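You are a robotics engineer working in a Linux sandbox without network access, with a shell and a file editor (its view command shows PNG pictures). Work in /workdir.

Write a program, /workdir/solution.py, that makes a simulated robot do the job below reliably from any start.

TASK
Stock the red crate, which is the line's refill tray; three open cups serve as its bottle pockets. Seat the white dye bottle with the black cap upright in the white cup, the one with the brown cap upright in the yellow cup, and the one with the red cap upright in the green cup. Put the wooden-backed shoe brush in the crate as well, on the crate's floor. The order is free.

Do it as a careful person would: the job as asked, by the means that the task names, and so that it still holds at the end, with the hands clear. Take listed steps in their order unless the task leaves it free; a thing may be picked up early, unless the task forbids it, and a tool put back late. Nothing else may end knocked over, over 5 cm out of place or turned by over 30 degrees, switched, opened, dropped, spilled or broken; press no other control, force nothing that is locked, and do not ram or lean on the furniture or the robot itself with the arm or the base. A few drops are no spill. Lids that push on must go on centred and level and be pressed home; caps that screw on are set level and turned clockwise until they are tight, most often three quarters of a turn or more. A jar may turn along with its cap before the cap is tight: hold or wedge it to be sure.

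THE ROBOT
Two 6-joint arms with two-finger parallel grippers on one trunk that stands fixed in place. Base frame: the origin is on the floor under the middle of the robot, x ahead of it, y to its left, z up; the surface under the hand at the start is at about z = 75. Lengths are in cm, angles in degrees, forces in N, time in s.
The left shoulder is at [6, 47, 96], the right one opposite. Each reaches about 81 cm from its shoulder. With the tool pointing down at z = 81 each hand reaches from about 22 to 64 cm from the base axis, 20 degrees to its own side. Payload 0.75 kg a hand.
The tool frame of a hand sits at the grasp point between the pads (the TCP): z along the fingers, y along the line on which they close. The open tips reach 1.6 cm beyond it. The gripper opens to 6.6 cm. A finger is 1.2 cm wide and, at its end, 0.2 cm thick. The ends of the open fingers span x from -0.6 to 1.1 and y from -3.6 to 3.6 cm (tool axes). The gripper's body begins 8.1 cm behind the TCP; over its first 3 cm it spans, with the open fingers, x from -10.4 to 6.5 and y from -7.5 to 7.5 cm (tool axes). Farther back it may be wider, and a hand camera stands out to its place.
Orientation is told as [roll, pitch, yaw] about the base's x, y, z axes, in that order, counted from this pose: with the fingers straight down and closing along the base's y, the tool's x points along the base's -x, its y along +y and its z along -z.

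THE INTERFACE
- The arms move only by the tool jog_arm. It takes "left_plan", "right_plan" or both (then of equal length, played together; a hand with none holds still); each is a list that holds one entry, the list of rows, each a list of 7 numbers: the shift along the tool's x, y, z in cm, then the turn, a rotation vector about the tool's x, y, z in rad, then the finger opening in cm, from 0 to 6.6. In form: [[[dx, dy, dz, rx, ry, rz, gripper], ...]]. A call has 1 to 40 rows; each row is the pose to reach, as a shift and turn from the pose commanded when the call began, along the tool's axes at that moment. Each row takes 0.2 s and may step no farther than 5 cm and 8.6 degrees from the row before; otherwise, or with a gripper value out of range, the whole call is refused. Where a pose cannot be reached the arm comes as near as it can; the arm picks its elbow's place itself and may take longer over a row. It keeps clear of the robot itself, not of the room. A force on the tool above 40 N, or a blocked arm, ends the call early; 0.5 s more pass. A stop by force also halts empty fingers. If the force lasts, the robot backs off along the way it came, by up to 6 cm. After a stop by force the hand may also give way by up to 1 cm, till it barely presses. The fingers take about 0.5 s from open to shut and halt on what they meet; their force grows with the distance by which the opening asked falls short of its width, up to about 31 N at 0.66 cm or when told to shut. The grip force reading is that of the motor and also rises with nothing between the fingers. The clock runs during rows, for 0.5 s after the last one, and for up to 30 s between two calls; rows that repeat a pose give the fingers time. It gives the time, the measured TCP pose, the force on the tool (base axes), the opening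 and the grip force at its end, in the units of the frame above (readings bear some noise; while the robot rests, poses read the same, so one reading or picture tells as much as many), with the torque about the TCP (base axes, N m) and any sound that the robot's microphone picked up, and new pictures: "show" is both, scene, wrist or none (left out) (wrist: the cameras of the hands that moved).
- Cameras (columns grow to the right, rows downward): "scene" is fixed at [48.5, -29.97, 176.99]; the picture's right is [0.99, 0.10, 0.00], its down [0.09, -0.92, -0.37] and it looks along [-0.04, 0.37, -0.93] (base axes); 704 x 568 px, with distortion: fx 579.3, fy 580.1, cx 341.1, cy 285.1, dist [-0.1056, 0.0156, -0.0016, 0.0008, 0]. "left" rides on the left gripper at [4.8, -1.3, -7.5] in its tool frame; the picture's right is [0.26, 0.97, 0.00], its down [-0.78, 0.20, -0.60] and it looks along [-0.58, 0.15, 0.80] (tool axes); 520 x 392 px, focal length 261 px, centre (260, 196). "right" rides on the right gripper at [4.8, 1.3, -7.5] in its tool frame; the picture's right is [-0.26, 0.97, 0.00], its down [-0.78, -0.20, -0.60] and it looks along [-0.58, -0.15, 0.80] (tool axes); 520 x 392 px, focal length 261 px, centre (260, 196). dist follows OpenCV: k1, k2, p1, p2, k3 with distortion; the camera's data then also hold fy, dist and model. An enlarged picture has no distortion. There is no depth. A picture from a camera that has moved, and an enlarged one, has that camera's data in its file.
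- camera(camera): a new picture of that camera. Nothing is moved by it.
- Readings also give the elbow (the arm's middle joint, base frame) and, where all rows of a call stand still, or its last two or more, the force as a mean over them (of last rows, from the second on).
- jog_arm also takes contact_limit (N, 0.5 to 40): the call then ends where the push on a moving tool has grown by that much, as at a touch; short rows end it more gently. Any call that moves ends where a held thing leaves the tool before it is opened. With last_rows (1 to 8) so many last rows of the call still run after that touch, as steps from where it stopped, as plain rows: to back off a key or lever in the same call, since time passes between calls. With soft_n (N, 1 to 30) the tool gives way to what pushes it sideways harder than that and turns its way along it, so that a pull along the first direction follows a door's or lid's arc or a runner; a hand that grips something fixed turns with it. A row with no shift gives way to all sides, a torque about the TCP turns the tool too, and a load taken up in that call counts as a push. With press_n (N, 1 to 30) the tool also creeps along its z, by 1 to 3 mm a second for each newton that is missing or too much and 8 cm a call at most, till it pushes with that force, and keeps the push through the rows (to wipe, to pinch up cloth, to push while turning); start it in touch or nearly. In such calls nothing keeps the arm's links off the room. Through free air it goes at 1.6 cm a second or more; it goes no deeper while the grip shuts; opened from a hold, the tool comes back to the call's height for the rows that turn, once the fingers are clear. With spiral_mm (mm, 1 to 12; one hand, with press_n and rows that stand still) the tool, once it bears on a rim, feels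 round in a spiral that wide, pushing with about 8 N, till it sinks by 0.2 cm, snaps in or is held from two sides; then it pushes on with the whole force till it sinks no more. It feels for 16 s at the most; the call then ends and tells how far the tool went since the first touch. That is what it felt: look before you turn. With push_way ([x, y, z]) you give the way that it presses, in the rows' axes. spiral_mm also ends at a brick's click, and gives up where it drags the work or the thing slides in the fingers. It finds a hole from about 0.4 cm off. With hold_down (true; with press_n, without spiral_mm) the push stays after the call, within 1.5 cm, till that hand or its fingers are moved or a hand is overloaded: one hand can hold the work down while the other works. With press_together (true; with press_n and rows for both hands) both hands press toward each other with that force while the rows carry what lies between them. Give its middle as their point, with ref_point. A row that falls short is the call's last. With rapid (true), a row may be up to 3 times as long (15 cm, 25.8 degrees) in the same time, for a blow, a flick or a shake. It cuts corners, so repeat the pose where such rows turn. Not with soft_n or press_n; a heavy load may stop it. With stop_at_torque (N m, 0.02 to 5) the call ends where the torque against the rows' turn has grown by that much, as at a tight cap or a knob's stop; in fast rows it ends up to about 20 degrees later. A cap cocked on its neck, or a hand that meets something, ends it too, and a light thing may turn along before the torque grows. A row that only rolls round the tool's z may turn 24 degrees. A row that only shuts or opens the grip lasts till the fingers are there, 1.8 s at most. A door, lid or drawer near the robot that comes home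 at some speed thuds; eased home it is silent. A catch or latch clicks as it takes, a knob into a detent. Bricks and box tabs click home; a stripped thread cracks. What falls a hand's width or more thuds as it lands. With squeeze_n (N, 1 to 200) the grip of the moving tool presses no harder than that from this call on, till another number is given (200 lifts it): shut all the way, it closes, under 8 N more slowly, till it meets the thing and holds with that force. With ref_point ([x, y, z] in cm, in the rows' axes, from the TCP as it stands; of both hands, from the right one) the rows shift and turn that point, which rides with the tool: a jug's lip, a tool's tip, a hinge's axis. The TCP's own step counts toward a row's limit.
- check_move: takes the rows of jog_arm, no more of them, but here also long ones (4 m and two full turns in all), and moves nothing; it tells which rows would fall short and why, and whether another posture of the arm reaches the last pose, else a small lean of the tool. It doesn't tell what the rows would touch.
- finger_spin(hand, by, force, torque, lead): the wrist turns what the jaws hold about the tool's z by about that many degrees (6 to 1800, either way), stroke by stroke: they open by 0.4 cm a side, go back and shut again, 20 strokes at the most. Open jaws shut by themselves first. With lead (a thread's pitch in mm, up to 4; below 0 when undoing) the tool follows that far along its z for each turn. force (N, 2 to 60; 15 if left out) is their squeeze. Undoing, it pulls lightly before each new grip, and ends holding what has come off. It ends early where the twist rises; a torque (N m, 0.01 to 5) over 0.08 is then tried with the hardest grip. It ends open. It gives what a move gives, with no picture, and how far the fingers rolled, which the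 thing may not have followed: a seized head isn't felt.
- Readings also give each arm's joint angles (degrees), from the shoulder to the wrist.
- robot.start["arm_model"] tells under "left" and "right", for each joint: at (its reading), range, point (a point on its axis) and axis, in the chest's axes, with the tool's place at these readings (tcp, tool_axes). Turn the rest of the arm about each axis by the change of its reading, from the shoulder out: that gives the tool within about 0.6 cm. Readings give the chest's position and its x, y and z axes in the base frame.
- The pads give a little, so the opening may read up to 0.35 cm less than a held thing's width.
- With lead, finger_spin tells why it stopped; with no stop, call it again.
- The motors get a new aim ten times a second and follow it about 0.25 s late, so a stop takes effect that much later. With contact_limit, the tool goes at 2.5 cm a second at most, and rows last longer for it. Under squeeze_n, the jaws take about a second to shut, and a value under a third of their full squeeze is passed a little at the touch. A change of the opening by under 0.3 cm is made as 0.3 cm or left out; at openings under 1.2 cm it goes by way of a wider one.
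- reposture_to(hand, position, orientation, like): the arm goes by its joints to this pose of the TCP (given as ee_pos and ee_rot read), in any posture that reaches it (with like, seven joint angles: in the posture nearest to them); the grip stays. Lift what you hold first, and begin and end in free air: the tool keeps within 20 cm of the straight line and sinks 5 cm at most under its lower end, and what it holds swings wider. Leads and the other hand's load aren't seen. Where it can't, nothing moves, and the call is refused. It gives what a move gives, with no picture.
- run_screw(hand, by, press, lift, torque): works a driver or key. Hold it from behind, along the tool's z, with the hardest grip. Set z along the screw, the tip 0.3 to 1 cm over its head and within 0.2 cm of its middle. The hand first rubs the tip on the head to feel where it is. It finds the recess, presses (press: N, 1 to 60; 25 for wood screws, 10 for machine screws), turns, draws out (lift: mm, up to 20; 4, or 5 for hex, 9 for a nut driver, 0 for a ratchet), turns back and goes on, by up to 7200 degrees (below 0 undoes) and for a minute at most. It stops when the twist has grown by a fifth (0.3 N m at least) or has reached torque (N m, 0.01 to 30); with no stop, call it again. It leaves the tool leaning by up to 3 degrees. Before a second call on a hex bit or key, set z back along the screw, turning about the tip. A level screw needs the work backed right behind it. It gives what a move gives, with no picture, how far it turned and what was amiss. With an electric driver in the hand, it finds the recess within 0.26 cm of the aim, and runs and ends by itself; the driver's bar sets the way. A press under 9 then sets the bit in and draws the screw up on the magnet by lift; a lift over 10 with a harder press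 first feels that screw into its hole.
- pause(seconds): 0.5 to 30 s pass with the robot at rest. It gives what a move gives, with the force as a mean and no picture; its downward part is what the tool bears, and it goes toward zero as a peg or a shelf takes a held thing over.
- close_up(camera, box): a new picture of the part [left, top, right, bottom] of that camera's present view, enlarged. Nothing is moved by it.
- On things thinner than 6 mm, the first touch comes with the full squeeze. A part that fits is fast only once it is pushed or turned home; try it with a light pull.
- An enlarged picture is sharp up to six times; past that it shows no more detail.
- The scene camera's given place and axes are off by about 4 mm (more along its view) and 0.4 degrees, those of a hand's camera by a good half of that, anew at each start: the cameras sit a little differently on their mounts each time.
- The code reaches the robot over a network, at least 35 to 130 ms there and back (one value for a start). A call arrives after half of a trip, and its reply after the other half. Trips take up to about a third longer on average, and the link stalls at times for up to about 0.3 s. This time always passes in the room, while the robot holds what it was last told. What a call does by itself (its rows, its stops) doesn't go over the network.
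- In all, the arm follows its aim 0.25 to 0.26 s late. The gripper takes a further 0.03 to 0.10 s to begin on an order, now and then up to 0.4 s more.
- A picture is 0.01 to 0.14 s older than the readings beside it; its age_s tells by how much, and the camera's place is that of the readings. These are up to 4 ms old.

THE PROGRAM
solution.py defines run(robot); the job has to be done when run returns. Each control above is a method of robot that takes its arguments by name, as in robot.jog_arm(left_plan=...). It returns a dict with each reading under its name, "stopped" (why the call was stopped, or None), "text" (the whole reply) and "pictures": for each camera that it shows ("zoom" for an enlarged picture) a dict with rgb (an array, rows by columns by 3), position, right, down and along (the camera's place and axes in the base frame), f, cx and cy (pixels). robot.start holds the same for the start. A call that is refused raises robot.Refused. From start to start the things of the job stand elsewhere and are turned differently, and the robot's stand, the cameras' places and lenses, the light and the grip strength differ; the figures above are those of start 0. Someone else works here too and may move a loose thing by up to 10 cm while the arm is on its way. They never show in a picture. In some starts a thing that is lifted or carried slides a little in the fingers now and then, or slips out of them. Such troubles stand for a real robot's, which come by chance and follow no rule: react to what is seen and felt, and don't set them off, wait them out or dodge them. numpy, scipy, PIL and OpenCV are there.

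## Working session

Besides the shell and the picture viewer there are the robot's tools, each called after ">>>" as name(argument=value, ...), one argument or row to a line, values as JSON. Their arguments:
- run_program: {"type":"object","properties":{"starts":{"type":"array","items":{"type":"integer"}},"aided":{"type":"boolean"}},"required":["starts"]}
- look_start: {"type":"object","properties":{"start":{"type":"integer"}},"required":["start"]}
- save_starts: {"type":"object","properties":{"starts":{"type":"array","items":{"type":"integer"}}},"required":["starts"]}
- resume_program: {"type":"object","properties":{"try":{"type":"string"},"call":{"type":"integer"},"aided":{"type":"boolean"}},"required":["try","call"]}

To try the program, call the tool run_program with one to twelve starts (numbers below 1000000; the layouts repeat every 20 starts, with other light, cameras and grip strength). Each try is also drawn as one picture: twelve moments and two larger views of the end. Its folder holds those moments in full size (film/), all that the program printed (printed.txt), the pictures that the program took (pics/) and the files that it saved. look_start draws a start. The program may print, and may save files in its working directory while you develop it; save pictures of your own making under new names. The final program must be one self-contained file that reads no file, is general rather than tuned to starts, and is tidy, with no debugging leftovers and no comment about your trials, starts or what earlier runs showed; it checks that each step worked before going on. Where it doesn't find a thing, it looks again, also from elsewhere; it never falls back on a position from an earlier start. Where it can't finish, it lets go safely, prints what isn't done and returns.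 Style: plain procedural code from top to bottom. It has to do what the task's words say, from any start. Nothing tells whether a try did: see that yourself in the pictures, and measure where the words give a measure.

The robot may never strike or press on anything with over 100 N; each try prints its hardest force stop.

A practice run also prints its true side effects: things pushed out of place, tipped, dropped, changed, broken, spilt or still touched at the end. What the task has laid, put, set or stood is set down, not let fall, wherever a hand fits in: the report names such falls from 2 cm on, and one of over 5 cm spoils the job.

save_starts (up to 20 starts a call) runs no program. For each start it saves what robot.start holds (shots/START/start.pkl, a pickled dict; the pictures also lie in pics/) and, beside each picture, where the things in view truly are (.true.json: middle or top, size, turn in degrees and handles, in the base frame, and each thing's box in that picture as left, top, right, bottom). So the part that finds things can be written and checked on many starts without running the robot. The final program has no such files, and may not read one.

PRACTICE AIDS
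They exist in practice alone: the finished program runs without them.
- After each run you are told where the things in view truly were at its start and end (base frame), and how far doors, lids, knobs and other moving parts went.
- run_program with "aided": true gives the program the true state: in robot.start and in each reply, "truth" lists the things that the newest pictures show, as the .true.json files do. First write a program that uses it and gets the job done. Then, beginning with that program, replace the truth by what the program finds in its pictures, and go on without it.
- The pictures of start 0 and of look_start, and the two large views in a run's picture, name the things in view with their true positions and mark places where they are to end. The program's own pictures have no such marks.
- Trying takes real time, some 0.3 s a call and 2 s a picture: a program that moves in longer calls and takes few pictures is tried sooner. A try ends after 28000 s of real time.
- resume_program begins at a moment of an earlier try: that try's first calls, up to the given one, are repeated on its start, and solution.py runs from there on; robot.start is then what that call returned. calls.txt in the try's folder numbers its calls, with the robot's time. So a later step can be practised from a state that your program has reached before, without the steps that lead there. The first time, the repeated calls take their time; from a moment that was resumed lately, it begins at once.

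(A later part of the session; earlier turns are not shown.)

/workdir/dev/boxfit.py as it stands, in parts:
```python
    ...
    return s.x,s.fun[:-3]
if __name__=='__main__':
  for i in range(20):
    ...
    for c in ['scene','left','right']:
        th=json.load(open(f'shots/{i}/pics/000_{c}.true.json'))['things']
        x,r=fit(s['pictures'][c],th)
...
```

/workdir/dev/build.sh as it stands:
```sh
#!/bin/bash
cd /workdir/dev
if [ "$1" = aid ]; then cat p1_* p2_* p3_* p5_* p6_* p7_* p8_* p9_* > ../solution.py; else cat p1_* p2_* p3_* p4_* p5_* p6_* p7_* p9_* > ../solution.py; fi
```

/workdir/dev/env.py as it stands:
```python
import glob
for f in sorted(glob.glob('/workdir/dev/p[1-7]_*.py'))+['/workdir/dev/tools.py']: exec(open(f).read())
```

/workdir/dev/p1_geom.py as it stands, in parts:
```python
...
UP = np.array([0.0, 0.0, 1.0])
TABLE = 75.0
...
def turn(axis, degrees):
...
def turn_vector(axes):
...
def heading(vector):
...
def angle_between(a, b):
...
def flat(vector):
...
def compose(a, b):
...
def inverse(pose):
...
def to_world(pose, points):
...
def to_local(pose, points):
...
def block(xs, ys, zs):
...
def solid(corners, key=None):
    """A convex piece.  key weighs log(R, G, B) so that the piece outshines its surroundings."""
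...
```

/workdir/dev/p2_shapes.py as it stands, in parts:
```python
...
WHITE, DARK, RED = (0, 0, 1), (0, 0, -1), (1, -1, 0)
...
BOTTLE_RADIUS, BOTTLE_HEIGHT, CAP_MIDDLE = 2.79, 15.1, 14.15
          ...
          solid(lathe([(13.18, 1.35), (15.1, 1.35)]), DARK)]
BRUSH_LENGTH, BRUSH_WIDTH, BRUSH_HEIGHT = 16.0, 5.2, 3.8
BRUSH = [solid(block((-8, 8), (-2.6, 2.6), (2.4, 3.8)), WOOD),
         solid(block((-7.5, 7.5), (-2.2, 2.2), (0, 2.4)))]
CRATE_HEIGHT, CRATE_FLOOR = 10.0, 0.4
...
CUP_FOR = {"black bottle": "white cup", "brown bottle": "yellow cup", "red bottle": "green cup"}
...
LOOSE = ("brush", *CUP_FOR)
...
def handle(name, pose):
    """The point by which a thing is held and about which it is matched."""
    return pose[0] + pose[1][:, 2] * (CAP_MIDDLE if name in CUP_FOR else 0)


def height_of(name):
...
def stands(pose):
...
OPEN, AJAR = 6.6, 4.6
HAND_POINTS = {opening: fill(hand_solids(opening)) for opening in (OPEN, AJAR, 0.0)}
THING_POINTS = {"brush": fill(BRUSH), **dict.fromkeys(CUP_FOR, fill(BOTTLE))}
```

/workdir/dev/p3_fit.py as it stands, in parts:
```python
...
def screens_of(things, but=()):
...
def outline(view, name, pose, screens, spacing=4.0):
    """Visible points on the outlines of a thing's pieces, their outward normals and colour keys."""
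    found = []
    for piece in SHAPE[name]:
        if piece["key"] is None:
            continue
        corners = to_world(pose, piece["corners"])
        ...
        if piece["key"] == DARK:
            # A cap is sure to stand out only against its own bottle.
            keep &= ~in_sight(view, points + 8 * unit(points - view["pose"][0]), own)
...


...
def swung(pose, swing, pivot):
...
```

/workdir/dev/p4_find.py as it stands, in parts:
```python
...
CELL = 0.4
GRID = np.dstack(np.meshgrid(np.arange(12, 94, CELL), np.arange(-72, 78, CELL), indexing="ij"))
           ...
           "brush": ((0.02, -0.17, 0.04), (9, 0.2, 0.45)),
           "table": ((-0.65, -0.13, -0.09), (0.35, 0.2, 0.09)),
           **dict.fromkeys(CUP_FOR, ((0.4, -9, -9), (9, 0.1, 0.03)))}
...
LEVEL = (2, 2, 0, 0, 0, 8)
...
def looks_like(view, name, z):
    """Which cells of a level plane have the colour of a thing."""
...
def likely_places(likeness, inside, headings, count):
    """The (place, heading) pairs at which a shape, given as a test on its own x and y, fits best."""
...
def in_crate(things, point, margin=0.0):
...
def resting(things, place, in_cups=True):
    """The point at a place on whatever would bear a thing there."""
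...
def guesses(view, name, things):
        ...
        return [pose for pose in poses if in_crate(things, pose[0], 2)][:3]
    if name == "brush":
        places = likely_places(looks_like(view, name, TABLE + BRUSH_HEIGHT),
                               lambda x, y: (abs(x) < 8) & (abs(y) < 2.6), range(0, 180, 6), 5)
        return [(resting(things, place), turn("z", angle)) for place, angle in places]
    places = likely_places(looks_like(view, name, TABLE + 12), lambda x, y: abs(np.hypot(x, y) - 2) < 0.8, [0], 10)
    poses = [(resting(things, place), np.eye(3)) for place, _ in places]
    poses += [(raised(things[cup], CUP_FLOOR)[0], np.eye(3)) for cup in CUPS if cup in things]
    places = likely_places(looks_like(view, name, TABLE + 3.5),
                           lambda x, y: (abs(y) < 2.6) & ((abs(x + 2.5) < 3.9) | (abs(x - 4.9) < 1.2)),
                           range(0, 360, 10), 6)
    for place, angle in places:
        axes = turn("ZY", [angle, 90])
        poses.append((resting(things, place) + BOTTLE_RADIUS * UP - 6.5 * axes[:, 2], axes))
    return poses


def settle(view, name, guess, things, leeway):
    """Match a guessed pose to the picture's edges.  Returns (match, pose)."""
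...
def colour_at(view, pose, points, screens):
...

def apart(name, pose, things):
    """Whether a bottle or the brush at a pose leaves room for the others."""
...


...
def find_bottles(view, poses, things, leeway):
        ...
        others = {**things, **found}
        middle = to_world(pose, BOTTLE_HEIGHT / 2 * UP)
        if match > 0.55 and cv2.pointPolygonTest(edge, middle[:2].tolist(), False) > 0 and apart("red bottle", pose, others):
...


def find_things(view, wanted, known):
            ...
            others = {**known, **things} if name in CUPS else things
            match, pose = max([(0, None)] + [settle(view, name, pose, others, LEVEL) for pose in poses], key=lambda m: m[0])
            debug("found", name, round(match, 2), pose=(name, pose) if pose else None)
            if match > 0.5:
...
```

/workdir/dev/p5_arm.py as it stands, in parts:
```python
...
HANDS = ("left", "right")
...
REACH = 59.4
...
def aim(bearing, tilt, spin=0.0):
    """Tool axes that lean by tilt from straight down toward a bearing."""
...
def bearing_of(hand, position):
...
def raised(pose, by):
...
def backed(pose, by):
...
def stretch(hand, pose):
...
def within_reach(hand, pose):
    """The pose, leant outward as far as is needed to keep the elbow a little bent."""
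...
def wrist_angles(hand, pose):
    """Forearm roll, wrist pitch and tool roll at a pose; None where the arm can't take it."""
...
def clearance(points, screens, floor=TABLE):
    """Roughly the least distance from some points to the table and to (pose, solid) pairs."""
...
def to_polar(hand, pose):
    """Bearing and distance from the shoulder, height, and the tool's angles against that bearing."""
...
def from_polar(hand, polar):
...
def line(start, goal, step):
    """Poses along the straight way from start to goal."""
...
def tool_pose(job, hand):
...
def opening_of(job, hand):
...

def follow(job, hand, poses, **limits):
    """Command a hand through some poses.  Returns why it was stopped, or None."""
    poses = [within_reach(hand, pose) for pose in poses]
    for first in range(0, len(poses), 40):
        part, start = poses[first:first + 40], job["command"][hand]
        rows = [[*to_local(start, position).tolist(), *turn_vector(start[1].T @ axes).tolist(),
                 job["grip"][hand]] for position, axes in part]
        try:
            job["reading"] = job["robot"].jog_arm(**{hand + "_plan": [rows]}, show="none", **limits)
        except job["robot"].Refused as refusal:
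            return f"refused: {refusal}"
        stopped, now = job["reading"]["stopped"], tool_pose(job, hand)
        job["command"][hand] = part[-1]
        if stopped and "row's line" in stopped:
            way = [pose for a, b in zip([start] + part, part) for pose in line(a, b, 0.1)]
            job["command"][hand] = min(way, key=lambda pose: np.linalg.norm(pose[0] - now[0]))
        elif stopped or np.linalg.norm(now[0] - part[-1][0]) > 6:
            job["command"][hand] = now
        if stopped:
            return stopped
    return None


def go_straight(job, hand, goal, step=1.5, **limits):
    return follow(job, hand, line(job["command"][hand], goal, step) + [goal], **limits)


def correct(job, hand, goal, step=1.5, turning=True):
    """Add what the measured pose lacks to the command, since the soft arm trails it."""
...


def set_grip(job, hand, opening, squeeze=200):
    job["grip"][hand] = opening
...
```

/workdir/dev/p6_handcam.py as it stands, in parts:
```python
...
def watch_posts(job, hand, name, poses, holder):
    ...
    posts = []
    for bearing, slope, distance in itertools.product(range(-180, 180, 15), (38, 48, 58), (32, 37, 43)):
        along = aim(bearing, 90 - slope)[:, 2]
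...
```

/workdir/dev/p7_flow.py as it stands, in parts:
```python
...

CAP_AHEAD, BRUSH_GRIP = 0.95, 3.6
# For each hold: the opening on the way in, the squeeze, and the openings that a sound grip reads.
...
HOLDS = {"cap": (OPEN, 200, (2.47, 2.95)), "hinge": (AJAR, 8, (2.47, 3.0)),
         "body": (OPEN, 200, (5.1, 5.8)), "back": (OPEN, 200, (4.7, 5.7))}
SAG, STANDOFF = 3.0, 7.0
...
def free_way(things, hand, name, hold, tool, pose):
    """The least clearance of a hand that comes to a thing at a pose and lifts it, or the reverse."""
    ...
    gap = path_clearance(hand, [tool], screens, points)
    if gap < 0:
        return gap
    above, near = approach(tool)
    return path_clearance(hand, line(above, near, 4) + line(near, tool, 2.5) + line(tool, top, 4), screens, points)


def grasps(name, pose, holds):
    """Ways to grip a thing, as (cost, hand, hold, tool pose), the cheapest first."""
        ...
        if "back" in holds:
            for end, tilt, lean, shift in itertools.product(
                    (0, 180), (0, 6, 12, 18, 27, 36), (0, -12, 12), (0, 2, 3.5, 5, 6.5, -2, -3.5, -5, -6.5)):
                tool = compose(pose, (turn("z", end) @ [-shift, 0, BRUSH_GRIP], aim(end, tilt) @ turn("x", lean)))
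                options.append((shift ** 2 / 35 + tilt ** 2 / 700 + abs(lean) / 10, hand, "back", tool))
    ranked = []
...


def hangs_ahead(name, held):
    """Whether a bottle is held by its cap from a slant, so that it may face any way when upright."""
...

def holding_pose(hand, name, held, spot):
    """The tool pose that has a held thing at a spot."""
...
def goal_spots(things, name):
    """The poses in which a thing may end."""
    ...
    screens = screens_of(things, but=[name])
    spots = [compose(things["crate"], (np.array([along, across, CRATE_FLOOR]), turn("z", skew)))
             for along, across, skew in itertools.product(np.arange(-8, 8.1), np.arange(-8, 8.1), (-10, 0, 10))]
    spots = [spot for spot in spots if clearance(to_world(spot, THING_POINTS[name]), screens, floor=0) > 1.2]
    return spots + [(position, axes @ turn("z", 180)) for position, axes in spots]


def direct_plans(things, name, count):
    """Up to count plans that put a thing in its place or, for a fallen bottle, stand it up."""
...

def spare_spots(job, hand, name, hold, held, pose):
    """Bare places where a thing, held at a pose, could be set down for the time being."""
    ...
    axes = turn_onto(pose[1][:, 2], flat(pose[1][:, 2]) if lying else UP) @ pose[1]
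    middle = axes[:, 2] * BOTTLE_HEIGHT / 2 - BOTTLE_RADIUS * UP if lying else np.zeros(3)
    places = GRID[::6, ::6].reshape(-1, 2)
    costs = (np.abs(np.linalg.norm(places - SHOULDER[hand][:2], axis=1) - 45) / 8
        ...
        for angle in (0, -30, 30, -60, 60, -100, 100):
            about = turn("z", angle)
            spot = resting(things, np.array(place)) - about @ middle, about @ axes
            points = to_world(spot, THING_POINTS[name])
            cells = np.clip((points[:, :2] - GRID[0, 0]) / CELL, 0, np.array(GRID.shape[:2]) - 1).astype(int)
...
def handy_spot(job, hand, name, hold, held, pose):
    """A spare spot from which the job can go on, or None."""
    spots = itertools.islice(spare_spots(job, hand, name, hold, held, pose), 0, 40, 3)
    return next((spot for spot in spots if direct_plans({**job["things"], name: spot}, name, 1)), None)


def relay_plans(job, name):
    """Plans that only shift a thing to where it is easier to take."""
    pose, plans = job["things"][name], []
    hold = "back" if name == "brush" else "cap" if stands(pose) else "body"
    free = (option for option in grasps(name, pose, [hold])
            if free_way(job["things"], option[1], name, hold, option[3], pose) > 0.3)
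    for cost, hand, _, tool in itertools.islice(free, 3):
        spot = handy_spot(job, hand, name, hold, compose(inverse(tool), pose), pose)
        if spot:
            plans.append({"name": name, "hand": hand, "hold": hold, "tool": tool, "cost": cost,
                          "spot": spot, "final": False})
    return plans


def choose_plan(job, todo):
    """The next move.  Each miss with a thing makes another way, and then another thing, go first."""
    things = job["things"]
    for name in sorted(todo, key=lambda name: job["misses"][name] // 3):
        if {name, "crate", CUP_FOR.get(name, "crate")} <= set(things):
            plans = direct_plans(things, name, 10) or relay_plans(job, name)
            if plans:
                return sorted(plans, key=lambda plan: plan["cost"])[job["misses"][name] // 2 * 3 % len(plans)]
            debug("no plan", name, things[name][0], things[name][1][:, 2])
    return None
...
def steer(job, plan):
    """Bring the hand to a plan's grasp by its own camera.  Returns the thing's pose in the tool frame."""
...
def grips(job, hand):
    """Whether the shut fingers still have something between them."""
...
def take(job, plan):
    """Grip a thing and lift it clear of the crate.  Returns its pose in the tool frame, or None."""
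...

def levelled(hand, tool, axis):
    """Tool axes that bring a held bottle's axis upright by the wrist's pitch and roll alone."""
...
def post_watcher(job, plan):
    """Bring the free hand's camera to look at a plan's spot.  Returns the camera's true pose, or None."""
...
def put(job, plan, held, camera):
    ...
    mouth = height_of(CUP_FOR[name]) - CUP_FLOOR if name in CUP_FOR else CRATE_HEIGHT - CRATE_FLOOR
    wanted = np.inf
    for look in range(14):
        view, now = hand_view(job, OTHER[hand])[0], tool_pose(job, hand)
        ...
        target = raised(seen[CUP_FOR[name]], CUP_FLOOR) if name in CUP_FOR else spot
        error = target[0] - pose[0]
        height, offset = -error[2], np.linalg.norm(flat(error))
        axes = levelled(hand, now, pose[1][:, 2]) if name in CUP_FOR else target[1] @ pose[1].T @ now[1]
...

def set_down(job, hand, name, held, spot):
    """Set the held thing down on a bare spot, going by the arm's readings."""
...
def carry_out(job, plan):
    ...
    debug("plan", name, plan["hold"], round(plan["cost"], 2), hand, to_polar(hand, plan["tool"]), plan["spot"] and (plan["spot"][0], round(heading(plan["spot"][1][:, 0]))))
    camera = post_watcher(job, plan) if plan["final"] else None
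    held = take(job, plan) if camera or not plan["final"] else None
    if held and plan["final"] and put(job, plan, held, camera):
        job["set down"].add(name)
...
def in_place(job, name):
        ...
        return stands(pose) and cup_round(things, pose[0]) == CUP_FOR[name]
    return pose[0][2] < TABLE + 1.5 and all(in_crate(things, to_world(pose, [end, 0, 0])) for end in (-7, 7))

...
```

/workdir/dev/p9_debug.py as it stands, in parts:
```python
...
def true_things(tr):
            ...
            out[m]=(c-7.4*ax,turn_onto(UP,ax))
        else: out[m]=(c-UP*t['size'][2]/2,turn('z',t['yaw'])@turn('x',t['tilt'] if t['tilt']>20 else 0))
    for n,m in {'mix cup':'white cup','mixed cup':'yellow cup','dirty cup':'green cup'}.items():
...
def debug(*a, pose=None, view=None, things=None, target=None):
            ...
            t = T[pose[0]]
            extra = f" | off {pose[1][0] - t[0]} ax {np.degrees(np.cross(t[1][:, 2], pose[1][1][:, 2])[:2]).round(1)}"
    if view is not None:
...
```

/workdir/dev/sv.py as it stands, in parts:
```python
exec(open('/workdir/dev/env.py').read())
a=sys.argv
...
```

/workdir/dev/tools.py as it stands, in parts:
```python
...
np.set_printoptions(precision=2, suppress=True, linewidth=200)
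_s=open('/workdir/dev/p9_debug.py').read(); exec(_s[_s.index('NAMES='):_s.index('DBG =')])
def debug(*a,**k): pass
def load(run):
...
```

View /workdir/my/v.png

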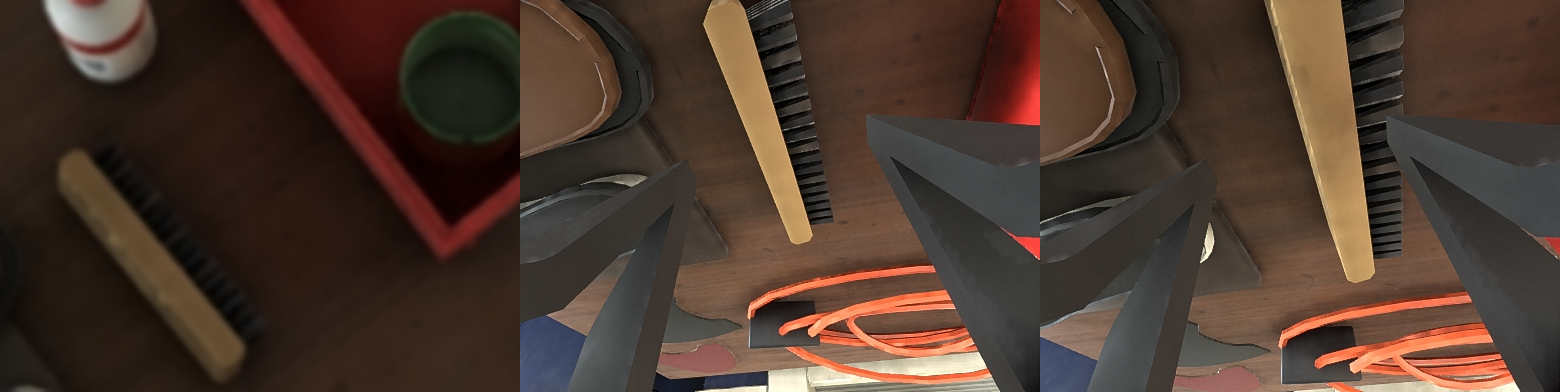

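```bash
cd /workdir && python3 - <<'EOF'
def sub(f,a,b,n=1):
    s=open(f).read(); assert s.count(a)>=1,(f,a); open(f,'w').write(s.replace(a,b))
f='dev/p2_shapes.py'
sub(f,'''BRUSH_LENGTH, BRUSH_WIDTH, BRUSH_HEIGHT = 16.0, 5.2, 3.8
''','''BRUSH_HEIGHT, BRUSH_ROLLS = 3.8, (0, 81, -81, 180)
''')
sub(f,"solid(block((-7.5, 7.5), (-2.2, 2.2), (0, 2.4)))]","solid(block((-7.5, 7.5), (-2.2, 2.2), (0, 2.4)), DARK)]")
sub(f,'''    return pose[0] + pose[1][:, 2] * (CAP_MIDDLE if name in CUP_FOR else 0)
''','''    return pose[0] + pose[1][:, 2] * (CAP_MIDDLE if name in CUP_FOR else BRUSH_HEIGHT / 2 * (name == "brush"))


def middle_of(name, pose):
    return pose[0] + pose[1][:, 2] * height_of(name) / 2


def laid(name, point, axes):
    """The pose, with given axes, in which a loose thing rests with its middle over a point."""
    lowest = (THING_POINTS[name] @ axes[2]).min()
    return point - flat(axes[:, 2]) * height_of(name) / 2 - lowest * UP, axes


def nearest_roll(axes, rolls):
    """The brush's axes, level along its length, at whichever roll is the nearest."""
    options = [turn("ZX", [heading(axes[:, 0]), roll]) for roll in rolls]
    return max(options, key=lambda option: option[:, 2] @ axes[:, 2])
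''')
sub('dev/p3_fit.py',"# A cap is sure to stand out only against its own bottle.","# A dark part is sure to stand out only against the rest of its own thing.")
f='dev/p4_find.py'
sub(f,'''           "table":''','''           "bristles": ((-9, -0.5, -0.4), (-0.35, -0.08, 0.0)),
           "table":''')
s=open(f).read()
a=s.index('    if name == "brush":\n        places'); b=s.index('    places = likely_places(looks_like(view, name, TABLE + 12)')
s=s[:a]+'''    if name == "brush":
        poses = []
        for roll, colour, half in zip(BRUSH_ROLLS, (name, name, name, "bristles"), (2.6, 1.1, 1.1, 2.2)):
            for place, angle in likely_places(looks_like(view, colour, TABLE + BRUSH_HEIGHT),
                                              lambda x, y: (abs(x) < 8) & (abs(y) < half), range(0, 180, 6), 4):
                axes = turn("ZX", [angle, roll])
                poses.append(laid(name, resting(things, place) - 1.2 * flat(axes[:, 2]), axes))
        return poses
'''+s[b:]
s=s.replace('''    for place, angle in places:
        axes = turn("ZY", [angle, 90])
        poses.append((resting(things, place) + BOTTLE_RADIUS * UP - 6.5 * axes[:, 2], axes))
    return poses
''','''    for place, angle in places:
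        axes = turn("ZY", [angle, 90])
        poses.append(laid(name, resting(things, place) + axes[:, 2], axes))
    return poses
''')
s=s.replace('''def apart(name''','''def bristle_doubt(view, pose, things):
    """What to take off a brush's match where its bristles would show and nothing dark does."""
    sides = block(np.linspace(-6, 6, 7), (-2.25, 2.25), (0.6, 1.2, 1.8))
    tips = block(np.linspace(-6, 6, 7), (-1.2, 0, 1.2), (-0.05,))
    screens = screens_of(things, but=["brush"]) + [(pose, piece) for piece in BRUSH]
    tone = colour_at(view, pose, np.vstack([sides, tips]), screens) - view["table"]
    return 0.0 if stands(pose) or np.isnan(tone[0]) else np.clip(0.3 * (tone[0] + 2 * tone[1]) + 0.25, 0.05, 0.6)


def apart(name''')
s=s.replace('''            match, pose = max([(0, None)] + [settle(view, name, pose, others, LEVEL) for pose in poses], key=lambda m: m[0])
''','''            fits = [settle(view, name, pose, others, LEVEL) for pose in poses]
            if name == "brush":
                fits = [(match - bristle_doubt(view, pose, things), pose) for match, pose in fits]
            match, pose = max(fits, key=lambda seen: seen[0], default=(0, None))
''')
s=s.replace("middle = to_world(pose, BOTTLE_HEIGHT / 2 * UP)",'middle = middle_of("red bottle", pose)')
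open(f,'w').write(s)

f='dev/p5_arm.py'
s=open(f).read()
a=s.index('def follow('); b=s.index('def go_straight')
s=s[:a]+'''def follow(job, hand, poses, **limits):
    """Command a hand through some poses.  Returns why it was stopped, or None."""
    poses, doubts = [within_reach(hand, pose) for pose in poses], 0
    while poses:
        part, poses, start = poses[:40], poses[40:], job["command"][hand]
        rows = [[*to_local(start, position).tolist(), *turn_vector(start[1].T @ axes).tolist(),
                 job["grip"][hand]] for position, axes in part]
        try:
            job["reading"] = job["robot"].jog_arm(**{hand + "_plan": [rows]}, show="none", **limits)
        except job["robot"].Refused as refusal:
            return f"refused: {refusal}"
        stopped, now = job["reading"]["stopped"], tool_pose(job, hand)
        job["command"][hand] = part[-1]
        if stopped and "row's line" in stopped:
            way = [pose for a, b in zip([start] + part, part) for pose in line(a, b, 0.1)]
            job["command"][hand] = min(way, key=lambda pose: np.linalg.norm(pose[0] - now[0]))
        elif stopped or np.linalg.norm(now[0] - part[-1][0]) > 6:
            job["command"][hand] = now
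        # With the elbow nearly straight, the joints' friction alone can read as a force over the limit.
        if stopped and "passed its limit" in stopped and not limits and not doubts and stretch(hand, now) > 55:
            rest = part[min(np.argmin([np.linalg.norm(pose[0] - now[0]) for pose in part]) + 1, len(part) - 1):]
            poses, doubts = line(now, rest[0], 0.7) + rest + poses, 1
        elif stopped:
            return stopped
    return None


'''+s[b:]
a=s.index('def correct('); b=s.index('def set_grip')
s=s[:a]+'''def order_for(job, hand, goal, turning=True):
    """The command that brings the tool to a pose: the soft arm trails it as it does the present one."""
    now, command = tool_pose(job, hand), job["command"][hand]
    order = to_polar(hand, command) + to_polar(hand, goal) - to_polar(hand, now)
    if not turning:
        order[3:] = to_polar(hand, command)[3:]
    return from_polar(hand, order)


def correct(job, hand, goal, step=1.5, turning=True):
    return go_straight(job, hand, order_for(job, hand, goal, turning), step)


def attainable(job, hand, goal):
    """The axes that the tool will take when sent to a pose, which may be beyond its reach."""
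    order = order_for(job, hand, goal)
    return within_reach(hand, order)[1] @ order[1].T @ goal[1]


'''+s[b:]
open(f,'w').write(s)

sub('dev/p6_handcam.py','(38, 48, 58), (32, 37, 43))','(31, 38, 48, 58), (32, 37, 43, 50))')

f='dev/p7_flow.py'
sub(f,'CAP_AHEAD, BRUSH_GRIP = 0.95, 3.6','CAP_AHEAD, BRUSH_GRIP = 0.95, 1.7')
sub(f,'"back": (OPEN, 200, (4.7, 5.7))','"across": (OPEN, 200, (3.5, 5.7))')
s=open(f).read(); open(f,'w').write(s.replace('"back"','"across"'))
sub(f,'''            for end, tilt, lean, shift in itertools.product(
                    (0, 180), (0, 6, 12, 18, 27, 36), (0, -12, 12), (0, 2, 3.5, 5, 6.5, -2, -3.5, -5, -6.5)):
                tool = compose(pose, (turn("z", end) @ [-shift, 0, BRUSH_GRIP], aim(end, tilt) @ turn("x", lean)))
''','''            square = max((pose[1] @ turn("x", roll) for roll in (0, 90, 180, 270)), key=lambda axes: axes[2, 2])
            for end, tilt, lean, shift in itertools.product((0, 180), (0, 6, 12, 18, 27, 36), (0, -10, 10, -20, 20),
                                                            (0, 2, 3.5, 5, 6.5, -2, -3.5, -5, -6.5)):
                grasp = turn("z", end) @ [-shift, 0, BRUSH_GRIP], aim(end, tilt) @ turn("x", lean)
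                tool = compose((handle(name, pose), square), grasp)
''')
sub(f,'''    spots = [compose(things["crate"], (np.array([along, across, CRATE_FLOOR]), turn("z", skew)))
             for along, across, skew in itertools.product(np.arange(-8, 8.1), np.arange(-8, 8.1), (-10, 0, 10))]
    spots = [spot for spot in spots if clearance(to_world(spot, THING_POINTS[name]), screens, floor=0) > 1.2]
    return spots + [(position, axes @ turn("z", 180)) for position, axes in spots]
''','''    axes = turn("z", -heading(things[name][1][:, 0])) @ nearest_roll(things[name][1], BRUSH_ROLLS)
    spots = [compose(things["crate"], laid(name, np.array([along, across, CRATE_FLOOR]), turn("z", skew) @ axes))
             for along, across, skew in itertools.product(np.arange(-8, 8.1), np.arange(-8, 8.1), (-10, 0, 10))]
    spots = [spot for spot in spots if clearance(to_world(spot, THING_POINTS[name]), screens, floor=0) > 1.2]
    return spots + [swung(spot, turn("z", 180), handle(name, spot)) for spot in spots]
''')
sub(f,'''    middle = axes[:, 2] * BOTTLE_HEIGHT / 2 - BOTTLE_RADIUS * UP if lying else np.zeros(3)
''','''    if name == "brush":
        axes = nearest_roll(pose[1], BRUSH_ROLLS)
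''')
sub(f,'''            about = turn("z", angle)
            spot = resting(things, np.array(place)) - about @ middle, about @ axes
''','''            spot = laid(name, resting(things, np.array(place)), turn("z", angle) @ axes)
''')
s=open(f).read()
a=s.index('        error = target[0] - pose[0]\n'); b=s.index('def set_down')
s=s[:a]+'''        pivot, aimed = (pose[0], target[0]) if name in CUP_FOR else (handle(name, pose), handle(name, target))
        height, offset = pivot[2] - aimed[2], np.linalg.norm(flat(aimed - pivot))
        axes = levelled(hand, now, pose[1][:, 2]) if name in CUP_FOR else target[1] @ pose[1].T @ now[1]
        askew = np.degrees(np.linalg.norm(turn_vector(attainable(job, hand, (now[0], axes)) @ now[1].T)))
        debug("put", name, [round(m, 2) for n, m in match.items()], "error", aimed - pivot, "askew", round(askew, 1), "w", opening_of(job, hand), pose=(name, pose), view={**view, "pose": camera}, things=seen, target=target)
        if not grips(job, hand) or (look == 0 and match.get(CUP_FOR.get(name), 1) < 0.25):
            return False
        if height < 0.35 or (wanted < 0 and height < 1.0):
            set_grip(job, hand, OPEN)
            return True
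        if height < mouth - 0.7:
            wanted = 2.0 if height > 3 and name not in CUP_FOR else -0.7
        elif wanted < mouth:
            wanted = mouth + 3.0
        elif look > 0 and height < mouth + 3 and offset < slack + 0.02 * look and askew < 3 + 0.3 * look:
            wanted = mouth - 2.0
        else:
            wanted = max(min(height - 1.0, mouth + 2.2), mouth + 0.9)
        if wanted < mouth and name in CUP_FOR:
            axes = now[1]
        goal = aimed + wanted * UP
        axes = attainable(job, hand, (goal + now[0] - pivot, axes))
        if correct(job, hand, (goal + axes @ to_local(now, -(pivot - now[0]) + now[0]), axes), 1.0):
            return False
    return False


'''+s[b:]
s=s.replace("goal + axes @ to_local(now, -(pivot - now[0]) + now[0])","goal - axes @ to_local(now, pivot)")
s=s.replace("    wanted = np.inf\n","    wanted, slack = np.inf, 0.3 if name in CUP_FOR else 0.45\n")
s=s.replace('''    return pose[0][2] < TABLE + 1.5 and all(in_crate(things, to_world(pose, [end, 0, 0])) for end in (-7, 7))''','''    ends = handle(name, pose) + np.outer((-7, 7), pose[1][:, 0])
    return all(in_crate(things, end) and end[2] < TABLE + CRATE_FLOOR + 3.5 for end in ends)''')
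open(f,'w').write(s)
# truth for a rolled brush: only the middle is compared
f='dev/p9_debug.py'
sub(f,"else: out[m]=(c-UP*t['size'][2]/2,turn('z',t['yaw'])@turn('x',t['tilt'] if t['tilt']>20 else 0))","else:\n            R=turn('z',t['yaw'])@turn('x',t['tilt'] if t['tilt']>20 else 0); out[m]=(c-R[:,2]*t['size'][2]/2,R)")
sub(f,"off {pose[1][0] - t[0]} ax","off {(pose[1][0] - t[0] if pose[0] != 'brush' else handle('brush', pose[1]) - handle('brush', t)).round(1)} ax")
EOF
sed -i 's/^def check(tag,view,T,known={}):/def check(tag,view,T,known={},only=None):/' /tmp/sv.py
python3 /tmp/sv.py 13/9 | awk '{print $1,$(NF-1),$NF}' | paste - - - ; python3 /tmp/sv.py 13/0 13/13 13/7 | awk '{print $1,$(NF-1),$NF}' | paste - - - ; python3 /tmp/sv.py | grep -o 'bru:[^ ]*' | paste -s
```

```text
13/9:3 bru:1.00/0.7 1.8s	13/9:7 bottle'] 1.9s	13/9:22 bru:0.93/0.7 1.7s
13/9:23 bru:0.95/0.7 1.7s	13/9:37 bottle'] 1.8s	13/9:45 bru:0.93/0.7 1.7s
13/9:46 bru:0.95/0.7 1.7s	13/9:72 bru:0.89/0.6 1.7s	13/9:73 bru:0.91/0.6 1.7s
13/9:85 bru:0.95/0.7 1.7s	13/9:88 bru:0.89/0.6 1.7s	13/9:92 bru:0.95/0.7 1.7s
13/9:116 bru:0.89/0.6 1.8s	13/9:120 bottle'] 1.8s	13/9:123 bru:0.95/0.7 1.7s
13/9:127 bottle'] 1.7s	13/9:130 bru:0.89/0.6 1.7s	13/9:159 cup'] 1.7s
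13/9:160 cup'] 1.7s	13/9:172 cup'] 1.6s	13/9:175 cup'] 1.6s
13/9:176 cup'] 1.6s	13/9:188 cup'] 1.6s	13/9:191 cup'] 1.6s
13/9:192 cup'] 1.6s	13/9:210 cup'] 1.5s	13/9:211 cup'] 1.6s
13/9:215 cup'] 1.9s	13/9:229 cup'] 1.7s	13/9:233 cup'] 1.7s
13/9:247 cup'] 1.7s	13/9:248 cup'] 1.8s	13/9:261 cup'] 1.8s
13/9:262 cup'] 1.8s	13/9:274 cup'] 1.9s	13/9:298 cup'] 1.6s
13/9:299 cup'] 1.6s	13/9:311 cup'] 1.7s	13/9:323 cup'] 1.6s
13/9:324 cup'] 1.7s	13/9:336 cup'] 1.8s	13/9:348 cup'] 1.7s
13/9:349 cup'] 1.6s	13/9:380 cup'] 1.6s	13/9:381 cup'] 1.6s
13/9:393 cup'] 2.0s	13/9:411 cup'] 1.6s	13/9:412 cup'] 1.7s
13/9:424 cup'] 1.8s	13/9:438 cup'] 1.7s	13/9:439 cup'] 1.7s
13/9:464 cup'] 1.8s	13/9:465 cup'] 1.8s	13/9:476 cup'] 1.7s
13/9:477 cup'] 1.8s	13/9:488 cup'] 1.8s	13/9:489 cup'] 1.8s
13/0:3 bru:1.00/0.4 2.0s	13/0:7 bottle'] 1.8s	13/0:22 bru:1.00/0.4 1.9s
13/0:26 bottle'] 1.9s	13/0:74 bru:1.00/0.4 2.1s	13/0:90 bru:1.00/0.3 1.9s
13/0:94 bru:1.00/0.3 1.9s	13/0:118 bru:1.00/0.3 1.9s	13/0:122 bottle'] 1.9s
13/0:148 bru:1.00/0.3 1.9s	13/0:154 bru:1.00/0.3 1.9s	13/0:169 bru:1.00/0.3 1.9s
13/0:171 bru:1.00/0.3 1.9s	13/0:189 bru:1.00/0.3 1.9s	13/0:216 cup'] 1.8s
13/0:220 cup'] 2.0s	13/0:270 cup'] 1.9s	13/0:274 cup'] 2.1s
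13/0:322 cup'] 1.7s	13/0:353 cup'] 1.8s	13/13:3 bru:1.00/0.3 1.9s
13/13:7 bottle'] 1.7s	13/13:57 bru:0.69/0.5 1.9s	13/13:61 bottle'] 1.8s
13/13:69 bru:0.71/0.5 1.7s	13/13:70 bru:0.72/0.5 1.7s	13/13:71 bru:0.72/0.5 1.7s
13/13:72 bru:0.72/0.5 1.8s	13/13:76 ['brush'] 1.6s	13/13:102 bru:0.72/0.5 1.7s
13/13:106 bottle'] 1.7s	13/13:150 cup'] 1.7s	13/13:151 cup'] 1.7s
13/13:152 cup'] 1.7s	13/13:153 cup'] 1.7s	13/13:154 cup'] 1.7s
13/13:155 cup'] 1.7s	13/13:156 cup'] 1.7s	13/13:157 cup'] 1.7s
13/13:158 cup'] 1.7s	13/13:159 cup'] 1.7s	13/13:160 cup'] 1.7s
13/13:161 cup'] 1.7s	13/13:162 cup'] 1.7s	13/13:163 cup'] 1.7s
13/13:164 cup'] 1.7s	13/13:165 cup'] 1.7s	13/13:166 cup'] 1.7s
13/13:167 cup'] 1.7s	13/7:3 bru:1.00/0.3 1.7s	13/7:7 ['brush'] 1.6s
13/7:35 bru:1.00/0.2 1.8s	13/7:41 bru:1.00/0.2 1.8s	13/7:69 bru:1.00/0.2 1.8s
13/7:73 ['brush'] 1.7s	13/7:99 bru:1.00/0.2 1.8s	13/7:103 bottle'] 1.7s
13/7:129 cup'] 1.7s		
bru:1.00/0.4	bru:1.00/0.6	bru:1.00/0.5	bru:1.00/0.4	bru:1.00/0.2	bru:0.84/0.9	bru:0.81/0.5	bru:1.00/0.3	bru:1.00/1.3	bru:1.00/0.7	bru:1.00/0.4	bru:1.00/0.3	bru:1.00/0.2	bru:1.00/0.3	bru:1.00/0.7	bru:1.00/0.8	bru:1.00/0.7	bru:1.00/0.5	bru:1.00/0.8	bru:1.00/0.5
```

```bash
cd /workdir && cat > /tmp/cov.py <<'EOF'
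exec(open('dev/env.py').read()); import time
def setup(i):
    tr=sum([json.load(open(f'shots/{i}/pics/000_{c}.true.json'))['things'] for c in ('scene','left','right')],[])
    T=true_things(tr); c=T['crate'][0]-[54,5,75]
    g=GRID-c[:2]; bare=(g[...,0]>28)&(g[...,0]<74)&(g[...,1]>-37)&(g[...,1]<48)&~((abs(g[...,0]-54)<13.7)&(abs(g[...,1]-5)<18.7))
    return T,cv2.distanceTransform(np.pad(bare.astype(np.uint8),1),cv2.DIST_L2,5)[1:-1,1:-1]*CELL
def status(T,room,n,pose):
    if clearance(to_world(pose,THING_POINTS[n]),screens_of(T,but=[n]),floor=0)<0.05: return '.'
    job={'things':{**T,n:pose},'room':room}
    if direct_plans(job['things'],n,1): return 'D'
    return 'R' if relay_plans(job,n) else 'X'
if __name__=='__main__':
  mode,n=sys.argv[1],sys.argv[2].replace('_',' ')
  for i in map(int,sys.argv[3:]):
    T,room=setup(i); t=time.time(); rows=[]
    for m in LOOSE:
        if m==n: break
        T[m]=direct_plans(T,m,1)[0]['spot']
    if mode=='move':
        for dy in (9,6,5,4,3,0,-4,-8):
            rows.append(''.join(status(T,room,n,(T[n][0]+[dx,dy*(1 if T[n][0][1]<T['crate'][0][1] else -1),0],T[n][1])) if np.hypot(dx,dy)<=10 else ' ' for dx in (-9,-6,-3,0,3,6,9)))
    else:
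        for d in (10,14,18):
            rows.append(''.join(status(T,room,n,laid(n,T[n][0]+d*turn('z',a)[:,0],turn('ZY',[a,90]))) for a in range(0,360,30)))
    print(i,n,' | '.join(rows),'%.0fs'%(time.time()-t))
EOF
(python3 /tmp/cov.py move brush 0 7 13 9 3 ; python3 /tmp/cov.py fall red_bottle 0 7 13 9 3 ) > /tmp/c1.txt 2>&1 &
(for n in black brown red; do python3 /tmp/cov.py move ${n}_bottle 0 7 13 9; done; for n in black brown; do python3 /tmp/cov.py fall ${n}_bottle 0 7 13 9 3; done) > /tmp/c2.txt 2>&1; wait; cat /tmp/c1.txt /tmp/c2.txt
```

```text
0 brush   ...   |  .....  |  XXXXX  | .XXXXXX | .DDDDDD | .DDDDDD | .DDDDDD |  DDDDD  35s
7 brush   ...   |  .....  |  XXXXD  | .XXXXDD | .DDDDDD | .DDDDDD | .DDDDDD |  DDDDD  41s
13 brush   ...   |  .....  |  XXXXX  | .XXXXXX | .DRRRRD | .DDDDDD | .DDDDDD |  DDDDD  64s
9 brush   ...   |  .....  |  XXXXX  | .XXXXXX | .DDDDDD | .DDDDDD | .DDDDDD |  DDDDD  53s
3 brush   ...   |  .....  |  XXXXD  | .XXXXDD | .DDDDDD | .DDDDDD | .DDDDDD |  DDDDD  44s
0 red bottle D....DDDDDDD | D....DDDDDDD | D...DDDDDDDD 2s
7 red bottle D....DDDDDDD | D....DDDDDDD | D...DDDDDDDD 3s
13 red bottle D....DDDDDDD | D....DDDDDDD | D...DDDDDDDD 3s
9 red bottle D....DDDDDDD | D....DDDDDDD | D...DDDDDDDD 3s
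3 red bottle D....DDDDDDD | D....DDDDDDD | D...DDDDDDDD 2s
0 black bottle   ...   |  .....  |  .....  | DDDDDDD | DDDDDD. | DDDDDD. | DDDDDDD |  DDDDD  3s
7 black bottle   ...   |  .....  |  .....  | DDDDDDD | DDDDDD. | DDDDDD. | DDDDDDD |  DDDDD  3s
13 black bottle   ...   |  .....  |  .....  | DDDDDDD | DDDDDD. | DDDDDD. | DDDDDDD |  DDDDD  3s
9 black bottle   ...   |  .....  |  .....  | DDDDDDD | DDDDDD. | DDDDDD. | DDDDDDD |  DDDDD  3s
0 brown bottle   ...   |  .....  |  .....  | DDDDDDD | DDDDDDD | DDDDDDD | DDDDDDD |  DDDDD  4s
7 brown bottle   ...   |  .....  |  .....  | DDDDDDD | DDDDDDD | DDDDDDD | DDDDDDD |  DDDDD  5s
13 brown bottle   ...   |  .....  |  .....  | DDDDDDD | DDDDDDD | DDDDDDD | DDDDDDD |  DDDDD  3s
9 brown bottle   ...   |  .....  |  .....  | DDDDDDD | DDDDDDD | DDDDDDD | DDDDDDD |  DDDDD  3s
0 red bottle   ...   |  D....  |  D....  | DDDDDDD | DDDDDDD | DDDDDDD | DDDDDDD |  DDDDD  4s
7 red bottle   ...   |  D....  |  D....  | DDDDDDD | DDDDDDD | DDDDDDD | DDDDDDD |  DDDDD  3s
13 red bottle   ...   |  D....  |  D....  | DDDDDDD | DDDDDDD | DDDDDDD | DDDDDDD |  DDDDD  4s
9 red bottle   ...   |  D....  |  D....  | DDDDDDD | DDDDDDD | DDDDDDD | DDDDDDD |  DDDDD  4s
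0 black bottle .DDDDDDD.... | .DDDDDDD.... | .DDDDDDD.D.. 2s
7 black bottle .DDDDDDD.... | .DDDDDDD.... | .DDDDDDD.... 2s
13 black bottle .DDDDDDD.... | .DDDDDDD.... | .DDDDDDD.D.. 2s
9 black bottle .DDDDDDD.... | .DDDDDDD.... | .DDDDDDD.D.. 2s
3 black bottle .DDDDDDD.... | .DDDDDDD.... | .DDDDDDD.... 2s
0 brown bottle XDDDDDD..... | XRDDDDD..... | XRDDDDD..... 10s
7 brown bottle RDDDDDD..... | XDDDDDD..... | XDDDDDD..... 9s
13 brown bottle DDDDDDD..... | RDDDDDD..... | RDDDDDD..... 7s
9 brown bottle DDDDDDD..... | DDDDDDD..... | RDDDDDD..... 3s
3 brown bottle DDDDDDD..... | DDDDDDD..... | RDDDDDD..... 3s
```

```bash
cd /workdir && python3 - <<'EOF'
def sub(f,a,b,n=1):
    s=open(f).read(); assert s.count(a)>=1,(f,a); open(f,'w').write(s.replace(a,b))
f='dev/p7_flow.py'
sub(f,'''"across": (OPEN, 200, (3.5, 5.7))}''','''"across": (OPEN, 200, (3.5, 5.7)), "rake": (0.0, 200, None)}
RAKE_HOVER, RAKE_STROKE = 1.0, 5.0''')
s=open(f).read()
a=s.index('def grasps('); b=s.index('def hangs_ahead')
s=s[:a]+'''def bottle_grasps(hand, pose, hold):
    """(cost, tool pose) pairs for a hold on a bottle."""
    if hold == "cap":
        for swerve, tilt in itertools.product((0, -25, 25, -50, 50), range(30, 70, 5)):
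            axes = aim(bearing_of(hand, pose[0]) + swerve, tilt)
            yield tilt / 10 + abs(swerve) / 12, backed((to_world(pose, CAP_MIDDLE * UP), axes), CAP_AHEAD)
        return
    down = heading(pose[1].T @ -UP)
    heights, slopes, ahead = (((CAP_MIDDLE,), range(0, 111, 10), CAP_AHEAD) if hold == "hinge" else
                              ((7.0, 4.5), range(30, 151, 10), 0.3))
    for height, roll, slope, spin in itertools.product(heights, range(-36, 37, 12), slopes, (0, 180)):
        tool = compose(pose, backed((height * UP, aim(down + roll, slope, spin)), ahead))
        tilt = angle_between(tool[1][:, 2], -UP)
        if tilt < 62:
            yield abs(roll) / 15 + tilt / 40 + (heights[0] - height) / 2, tool


def brush_grasps(pose, hold):
    """(cost, tool pose) pairs across the brush, or with the shut fingers over one of its long edges."""
    roll = max((0, 90, 180, 270), key=lambda roll: (pose[1] @ turn("x", roll))[2, 2])
    frame = handle("brush", pose), pose[1] @ turn("x", roll)
    half_width, half_height = (1.9, 2.6) if roll % 180 else (2.6, 1.9)
    shifts = (0, 2, 3.5, 5, 6.5, -2, -3.5, -5, -6.5) if hold == "across" else (0, 2, -2)
    leans = (0, -10, 10, -20, 20) if hold == "across" else (-28, 28, -36, 36)
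    for end, tilt, lean, shift in itertools.product((0, 180), (0, 6, 12, 18, 27, 36), leans, shifts):
        axes = aim(0, tilt) @ turn("x", lean)
        grasp = np.array([-shift, 0, BRUSH_GRIP]), axes
        if hold == "rake":
            grasp = backed((np.array([-shift, np.sign(axes[1, 2]) * half_width, half_height + RAKE_HOVER]), axes), 1.6)
        yield shift ** 2 / 35 + tilt ** 2 / 700 + abs(lean) / 10, compose((frame[0], frame[1] @ turn("z", end)), grasp)


def grasps(things, name, hold):
    """Ways in which a hand can get at a thing, as plans that lack their end, the cheapest first."""
    pose, ranked = things[name], []
    for hand in HANDS:
        for cost, tool in brush_grasps(pose, hold) if name == "brush" else bottle_grasps(hand, pose, hold):
            angles = wrist_angles(hand, within_reach(hand, tool)) if stretch(hand, tool) < REACH + 0.5 else None
            if angles is not None:
                crossing = max(abs(bearing_of(hand, tool[0])) - 45, 0)
                ranked.append((cost + crossing / 4 + abs(angles[2]) / 150, hand, tool))
    for cost, hand, tool in sorted(ranked, key=lambda option: option[0]):
        gap = free_way(things, hand, name, hold, tool, pose)
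        if gap > {"cap": 1.0, "rake": -0.3}.get(hold, 0.4):
            yield {"name": name, "hand": hand, "hold": hold, "tool": tool, "cost": cost - min(gap, 1.5),
                   "spot": None, "final": False}


'''+s[b:]
s=s.replace("    if gap < 0:\n        return gap\n","    if gap < -0.5:\n        return gap\n")
a=s.index('def direct_plans('); b=s.index('def spare_spots')
s=s[:a]+'''def direct_plans(things, name):
    """Plans that put a thing in its place or, for a fallen bottle, stand it up."""
    pose = things[name]
    hold = "across" if name == "brush" else "cap" if stands(pose) else "hinge"
    if hold == "hinge":
        yield from grasps(things, name, hold)
        return
    spots, screens = goal_spots(things, name), screens_of(things, but=[name])
    for plan in grasps(things, name, hold):
        hand, held, ends = plan["hand"], compose(inverse(plan["tool"]), pose), []
        for spot in spots:
            end = holding_pose(hand, name, held, spot)
            if stretch(hand, end) < REACH + 0.5 and wrist_angles(hand, within_reach(hand, end)) is not None:
                strain = max(stretch(hand, end) - 55, 0) ** 2 / 25
                ends.append((strain - min(clearance(to_world(end, HAND_POINTS[OPEN]), screens), 2), spot, end))
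        for cost, spot, end in sorted(ends, key=lambda option: option[0])[:3]:
            if free_way(things, hand, name, hold, end, spot) > (1.0 if hold == "cap" else 0.2):
                yield {**plan, "cost": plan["cost"] + cost, "spot": spot, "final": True}
                break


'''+s[b:]
s=s.replace('''if direct_plans({**job["things"], name: spot}, name, 1)), None)''','''if any(direct_plans({**job["things"], name: spot}, name))), None)''')
a=s.index('def relay_plans('); b=s.index('def choose_plan')
s=s[:a]+'''def relay_plans(job, name):
    """Plans that only move a thing to where it is easier to take."""
    pose = job["things"][name]
    hold = "across" if name == "brush" else "cap" if stands(pose) else "body"
    for plan in itertools.islice(grasps(job["things"], name, hold), 3):
        spot = handy_spot(job, plan["hand"], name, hold, compose(inverse(plan["tool"]), pose), pose)
        if spot:
            yield {**plan, "spot": spot}


def rake_plans(things, name):
    """Plans that draw the brush sideways, off something that leaves no room for a finger."""
    pose, screens = things[name], screens_of(things, but=[name])
    for plan in grasps(things, name, "rake") if name == "brush" else ():
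        side = np.cross(UP, pose[1][:, 0])
        stroke = -np.sign(side @ plan["tool"][1][:, 2]) * RAKE_STROKE * side
        spot, end = (pose[0] + stroke, pose[1]), (plan["tool"][0] + stroke, plan["tool"][1])
        if (clearance(to_world(spot, THING_POINTS[name]), screens, floor=0) > 2
                and free_way(things, plan["hand"], name, "rake", end, spot) > 0.5):
            yield {**plan, "spot": spot}


'''+s[b:]
s=s.replace('''            plans = direct_plans(things, name, 10) or relay_plans(job, name)
            if plans:
                return sorted(plans, key=lambda plan: plan["cost"])[job["misses"][name] // 2 * 3 % len(plans)]
''','''            for kind in (direct_plans(things, name), relay_plans(job, name), rake_plans(things, name)):
                plans = sorted(itertools.islice(kind, 10), key=lambda plan: plan["cost"])
                if plans:
                    return plans[job["misses"][name] // 2 * 3 % len(plans)]
''')
s=s.replace('''def levelled(''','''def rake(job, plan):
    """Hook the shut fingertips over the brush's edge and draw it aside."""
    hand, stroke = plan["hand"], plan["spot"][0] - job["things"][plan["name"]][0]
    if steer(job, plan):
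        down = raised(job["command"][hand], -RAKE_HOVER - 1.2)
        end = down[0] + stroke, down[1]
        follow(job, hand, line(job["command"][hand], down, 0.5) + line(down, end, 0.6) + line(end, raised(end, 2), 1))


def levelled(''')
s=s.replace('''    camera = post_watcher(job, plan) if plan["final"] else None
    held = take(job, plan) if camera or not plan["final"] else None
''','''    camera, held = post_watcher(job, plan) if plan["final"] else None, None
    if plan["hold"] == "rake":
        rake(job, plan)
    elif camera or not plan["final"]:
        held = take(job, plan)
''')
open(f,'w').write(s)
sub('/tmp/cov.py',"if direct_plans(job['things'],n,1): return 'D'\n    return 'R' if relay_plans(job,n) else 'X'","if any(direct_plans(job['things'],n)): return 'D'\n    return 'R' if any(relay_plans(job,n)) else 'K' if any(rake_plans(job['things'],n)) else 'X'")
sub('/tmp/cov.py',"direct_plans(T,m,1)[0]['spot']","next(direct_plans(T,m))['spot']")
sub('/tmp/cov.py',"""    else:
        for d""","""    elif mode=='crate':
        rng=np.random.default_rng(1); out=''
        while len(out)<40:
            p=to_world(T['crate'],np.array([rng.uniform(-17,17),rng.uniform(-12,12),0.4]))
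            st=status(T,room,n,laid(n,p,turn('ZY',[rng.uniform(0,360),90]) if len(out)<25 else np.eye(3)))
            out+=st.strip('.')
        rows=[out[:25],out[25:]]
    elif mode=='rand':
        rng=np.random.default_rng(1); out=''
        while len(out)<60:
            p=T[n][0]+[rng.uniform(-12,12),rng.uniform(-12,12),0]
            out+=status(T,room,n,laid(n,p,turn('ZY',[rng.uniform(0,360),90]) if n!='brush' else turn('ZX',[rng.uniform(0,360),rng.choice(BRUSH_ROLLS)]))).strip('.')
        rows=[out]
    else:
        for d""")
EOF
(python3 /tmp/cov.py move brush 0 7 13 ; python3 /tmp/cov.py rand brush 0 13;  python3 /tmp/cov.py rand red_bottle 0 9 ) > /tmp/c1.txt 2>&1 &
(python3 /tmp/cov.py fall brown_bottle 0 7;  python3 /tmp/cov.py rand brown_bottle 0 7; for n in black red; do python3 /tmp/cov.py crate ${n}_bottle 0 7 13; done) > /tmp/c2.txt 2>&1; wait; cat /tmp/c1.txt /tmp/c2.txt
```

```text
0 brush   ...   |  .....  |  XKKKK  | .XKKKKK | .DDDDDD | .DDDDDD | .DDDDDD |  DDDDD  43s
7 brush   ...   |  .....  |  XKKKD  | .XKKKDD | .DDDDDD | .DDDDDD | .DDDDDD |  DDDDD  45s
13 brush   ...   |  .....  |  XKKKK  | .XKKKKK | .DKKKRD | .DDDDDD | .DDDDDD |  DDDDD  66s
0 brush DDDDDDDDDDDDDDDDDDDKDDDDDDDKDDDDDDDDDDDDDDDDDDDDDDDDDDDDDDDD 40s
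13 brush DRDDDDDDDDDDDDDDDDDKDDDDDDDKDDDDDDDDDDDDDDDDDDDDDDDDDDDDDDDD 70s
0 red bottle DDDDDDDDDDDDDDDDDDDDDDDDDDDDDDDDDDDDDDDDDDDDDDDDDDDDDDDDDDDD 3s
9 red bottle DDDDDDDDDDDDDDDDDDDDDDDDDDDDDDDDDDDDDDDDDDDDDDDDDDDDDDDDDDDD 3s
0 brown bottle RDDDDDD..... | XRDDDDD..... | XRDDDDD..... 10s
7 brown bottle RDDDDDD..... | XDDDDDD..... | XDDDDDD..... 7s
0 brown bottle DDDDDDDRDDDDDDXDDDDDDDDDDDRDDDDXDRDDDDRDDDDDDDDDDRDDDDDDDDDD 9s
7 brown bottle DDDDDDDDDDDDDDXDDDDDDDDDDDDDDDDXDXDDDDRDDDDDDDDDDDDDDDDDDDDD 13s
0 black bottle RXDRRRRDRXRDRRDRXRRDXDXXR | DDDDDDDDDDDDDDD 22s
7 black bottle XRRRRRXRRXXRXRRXXXXRRXXXR | DDDDDDDDDDDDDDD 30s
13 black bottle RXDRRRRDRXRDRRDRXRRDXDXXR | DDDDDDDDDDDDDDD 22s
0 red bottle RXDRRRRXRXRRRRDRXRRDXDXXR | DDDXDXXXDDDXDXD 105s
7 red bottle XRRRRRXRRXXRXRRXXXXRRXXXR | DDDDDDDDDDDDDDD 29s
13 red bottle RXDRRRRXRXRRRRDRXRRDXDXXR | DDDDDDDDDDDDDDD 27s
```

```bash
cd /workdir && dev/build.sh && python3 -c "import ast;ast.parse(open('solution.py').read())"
```

```text
(no output)
```

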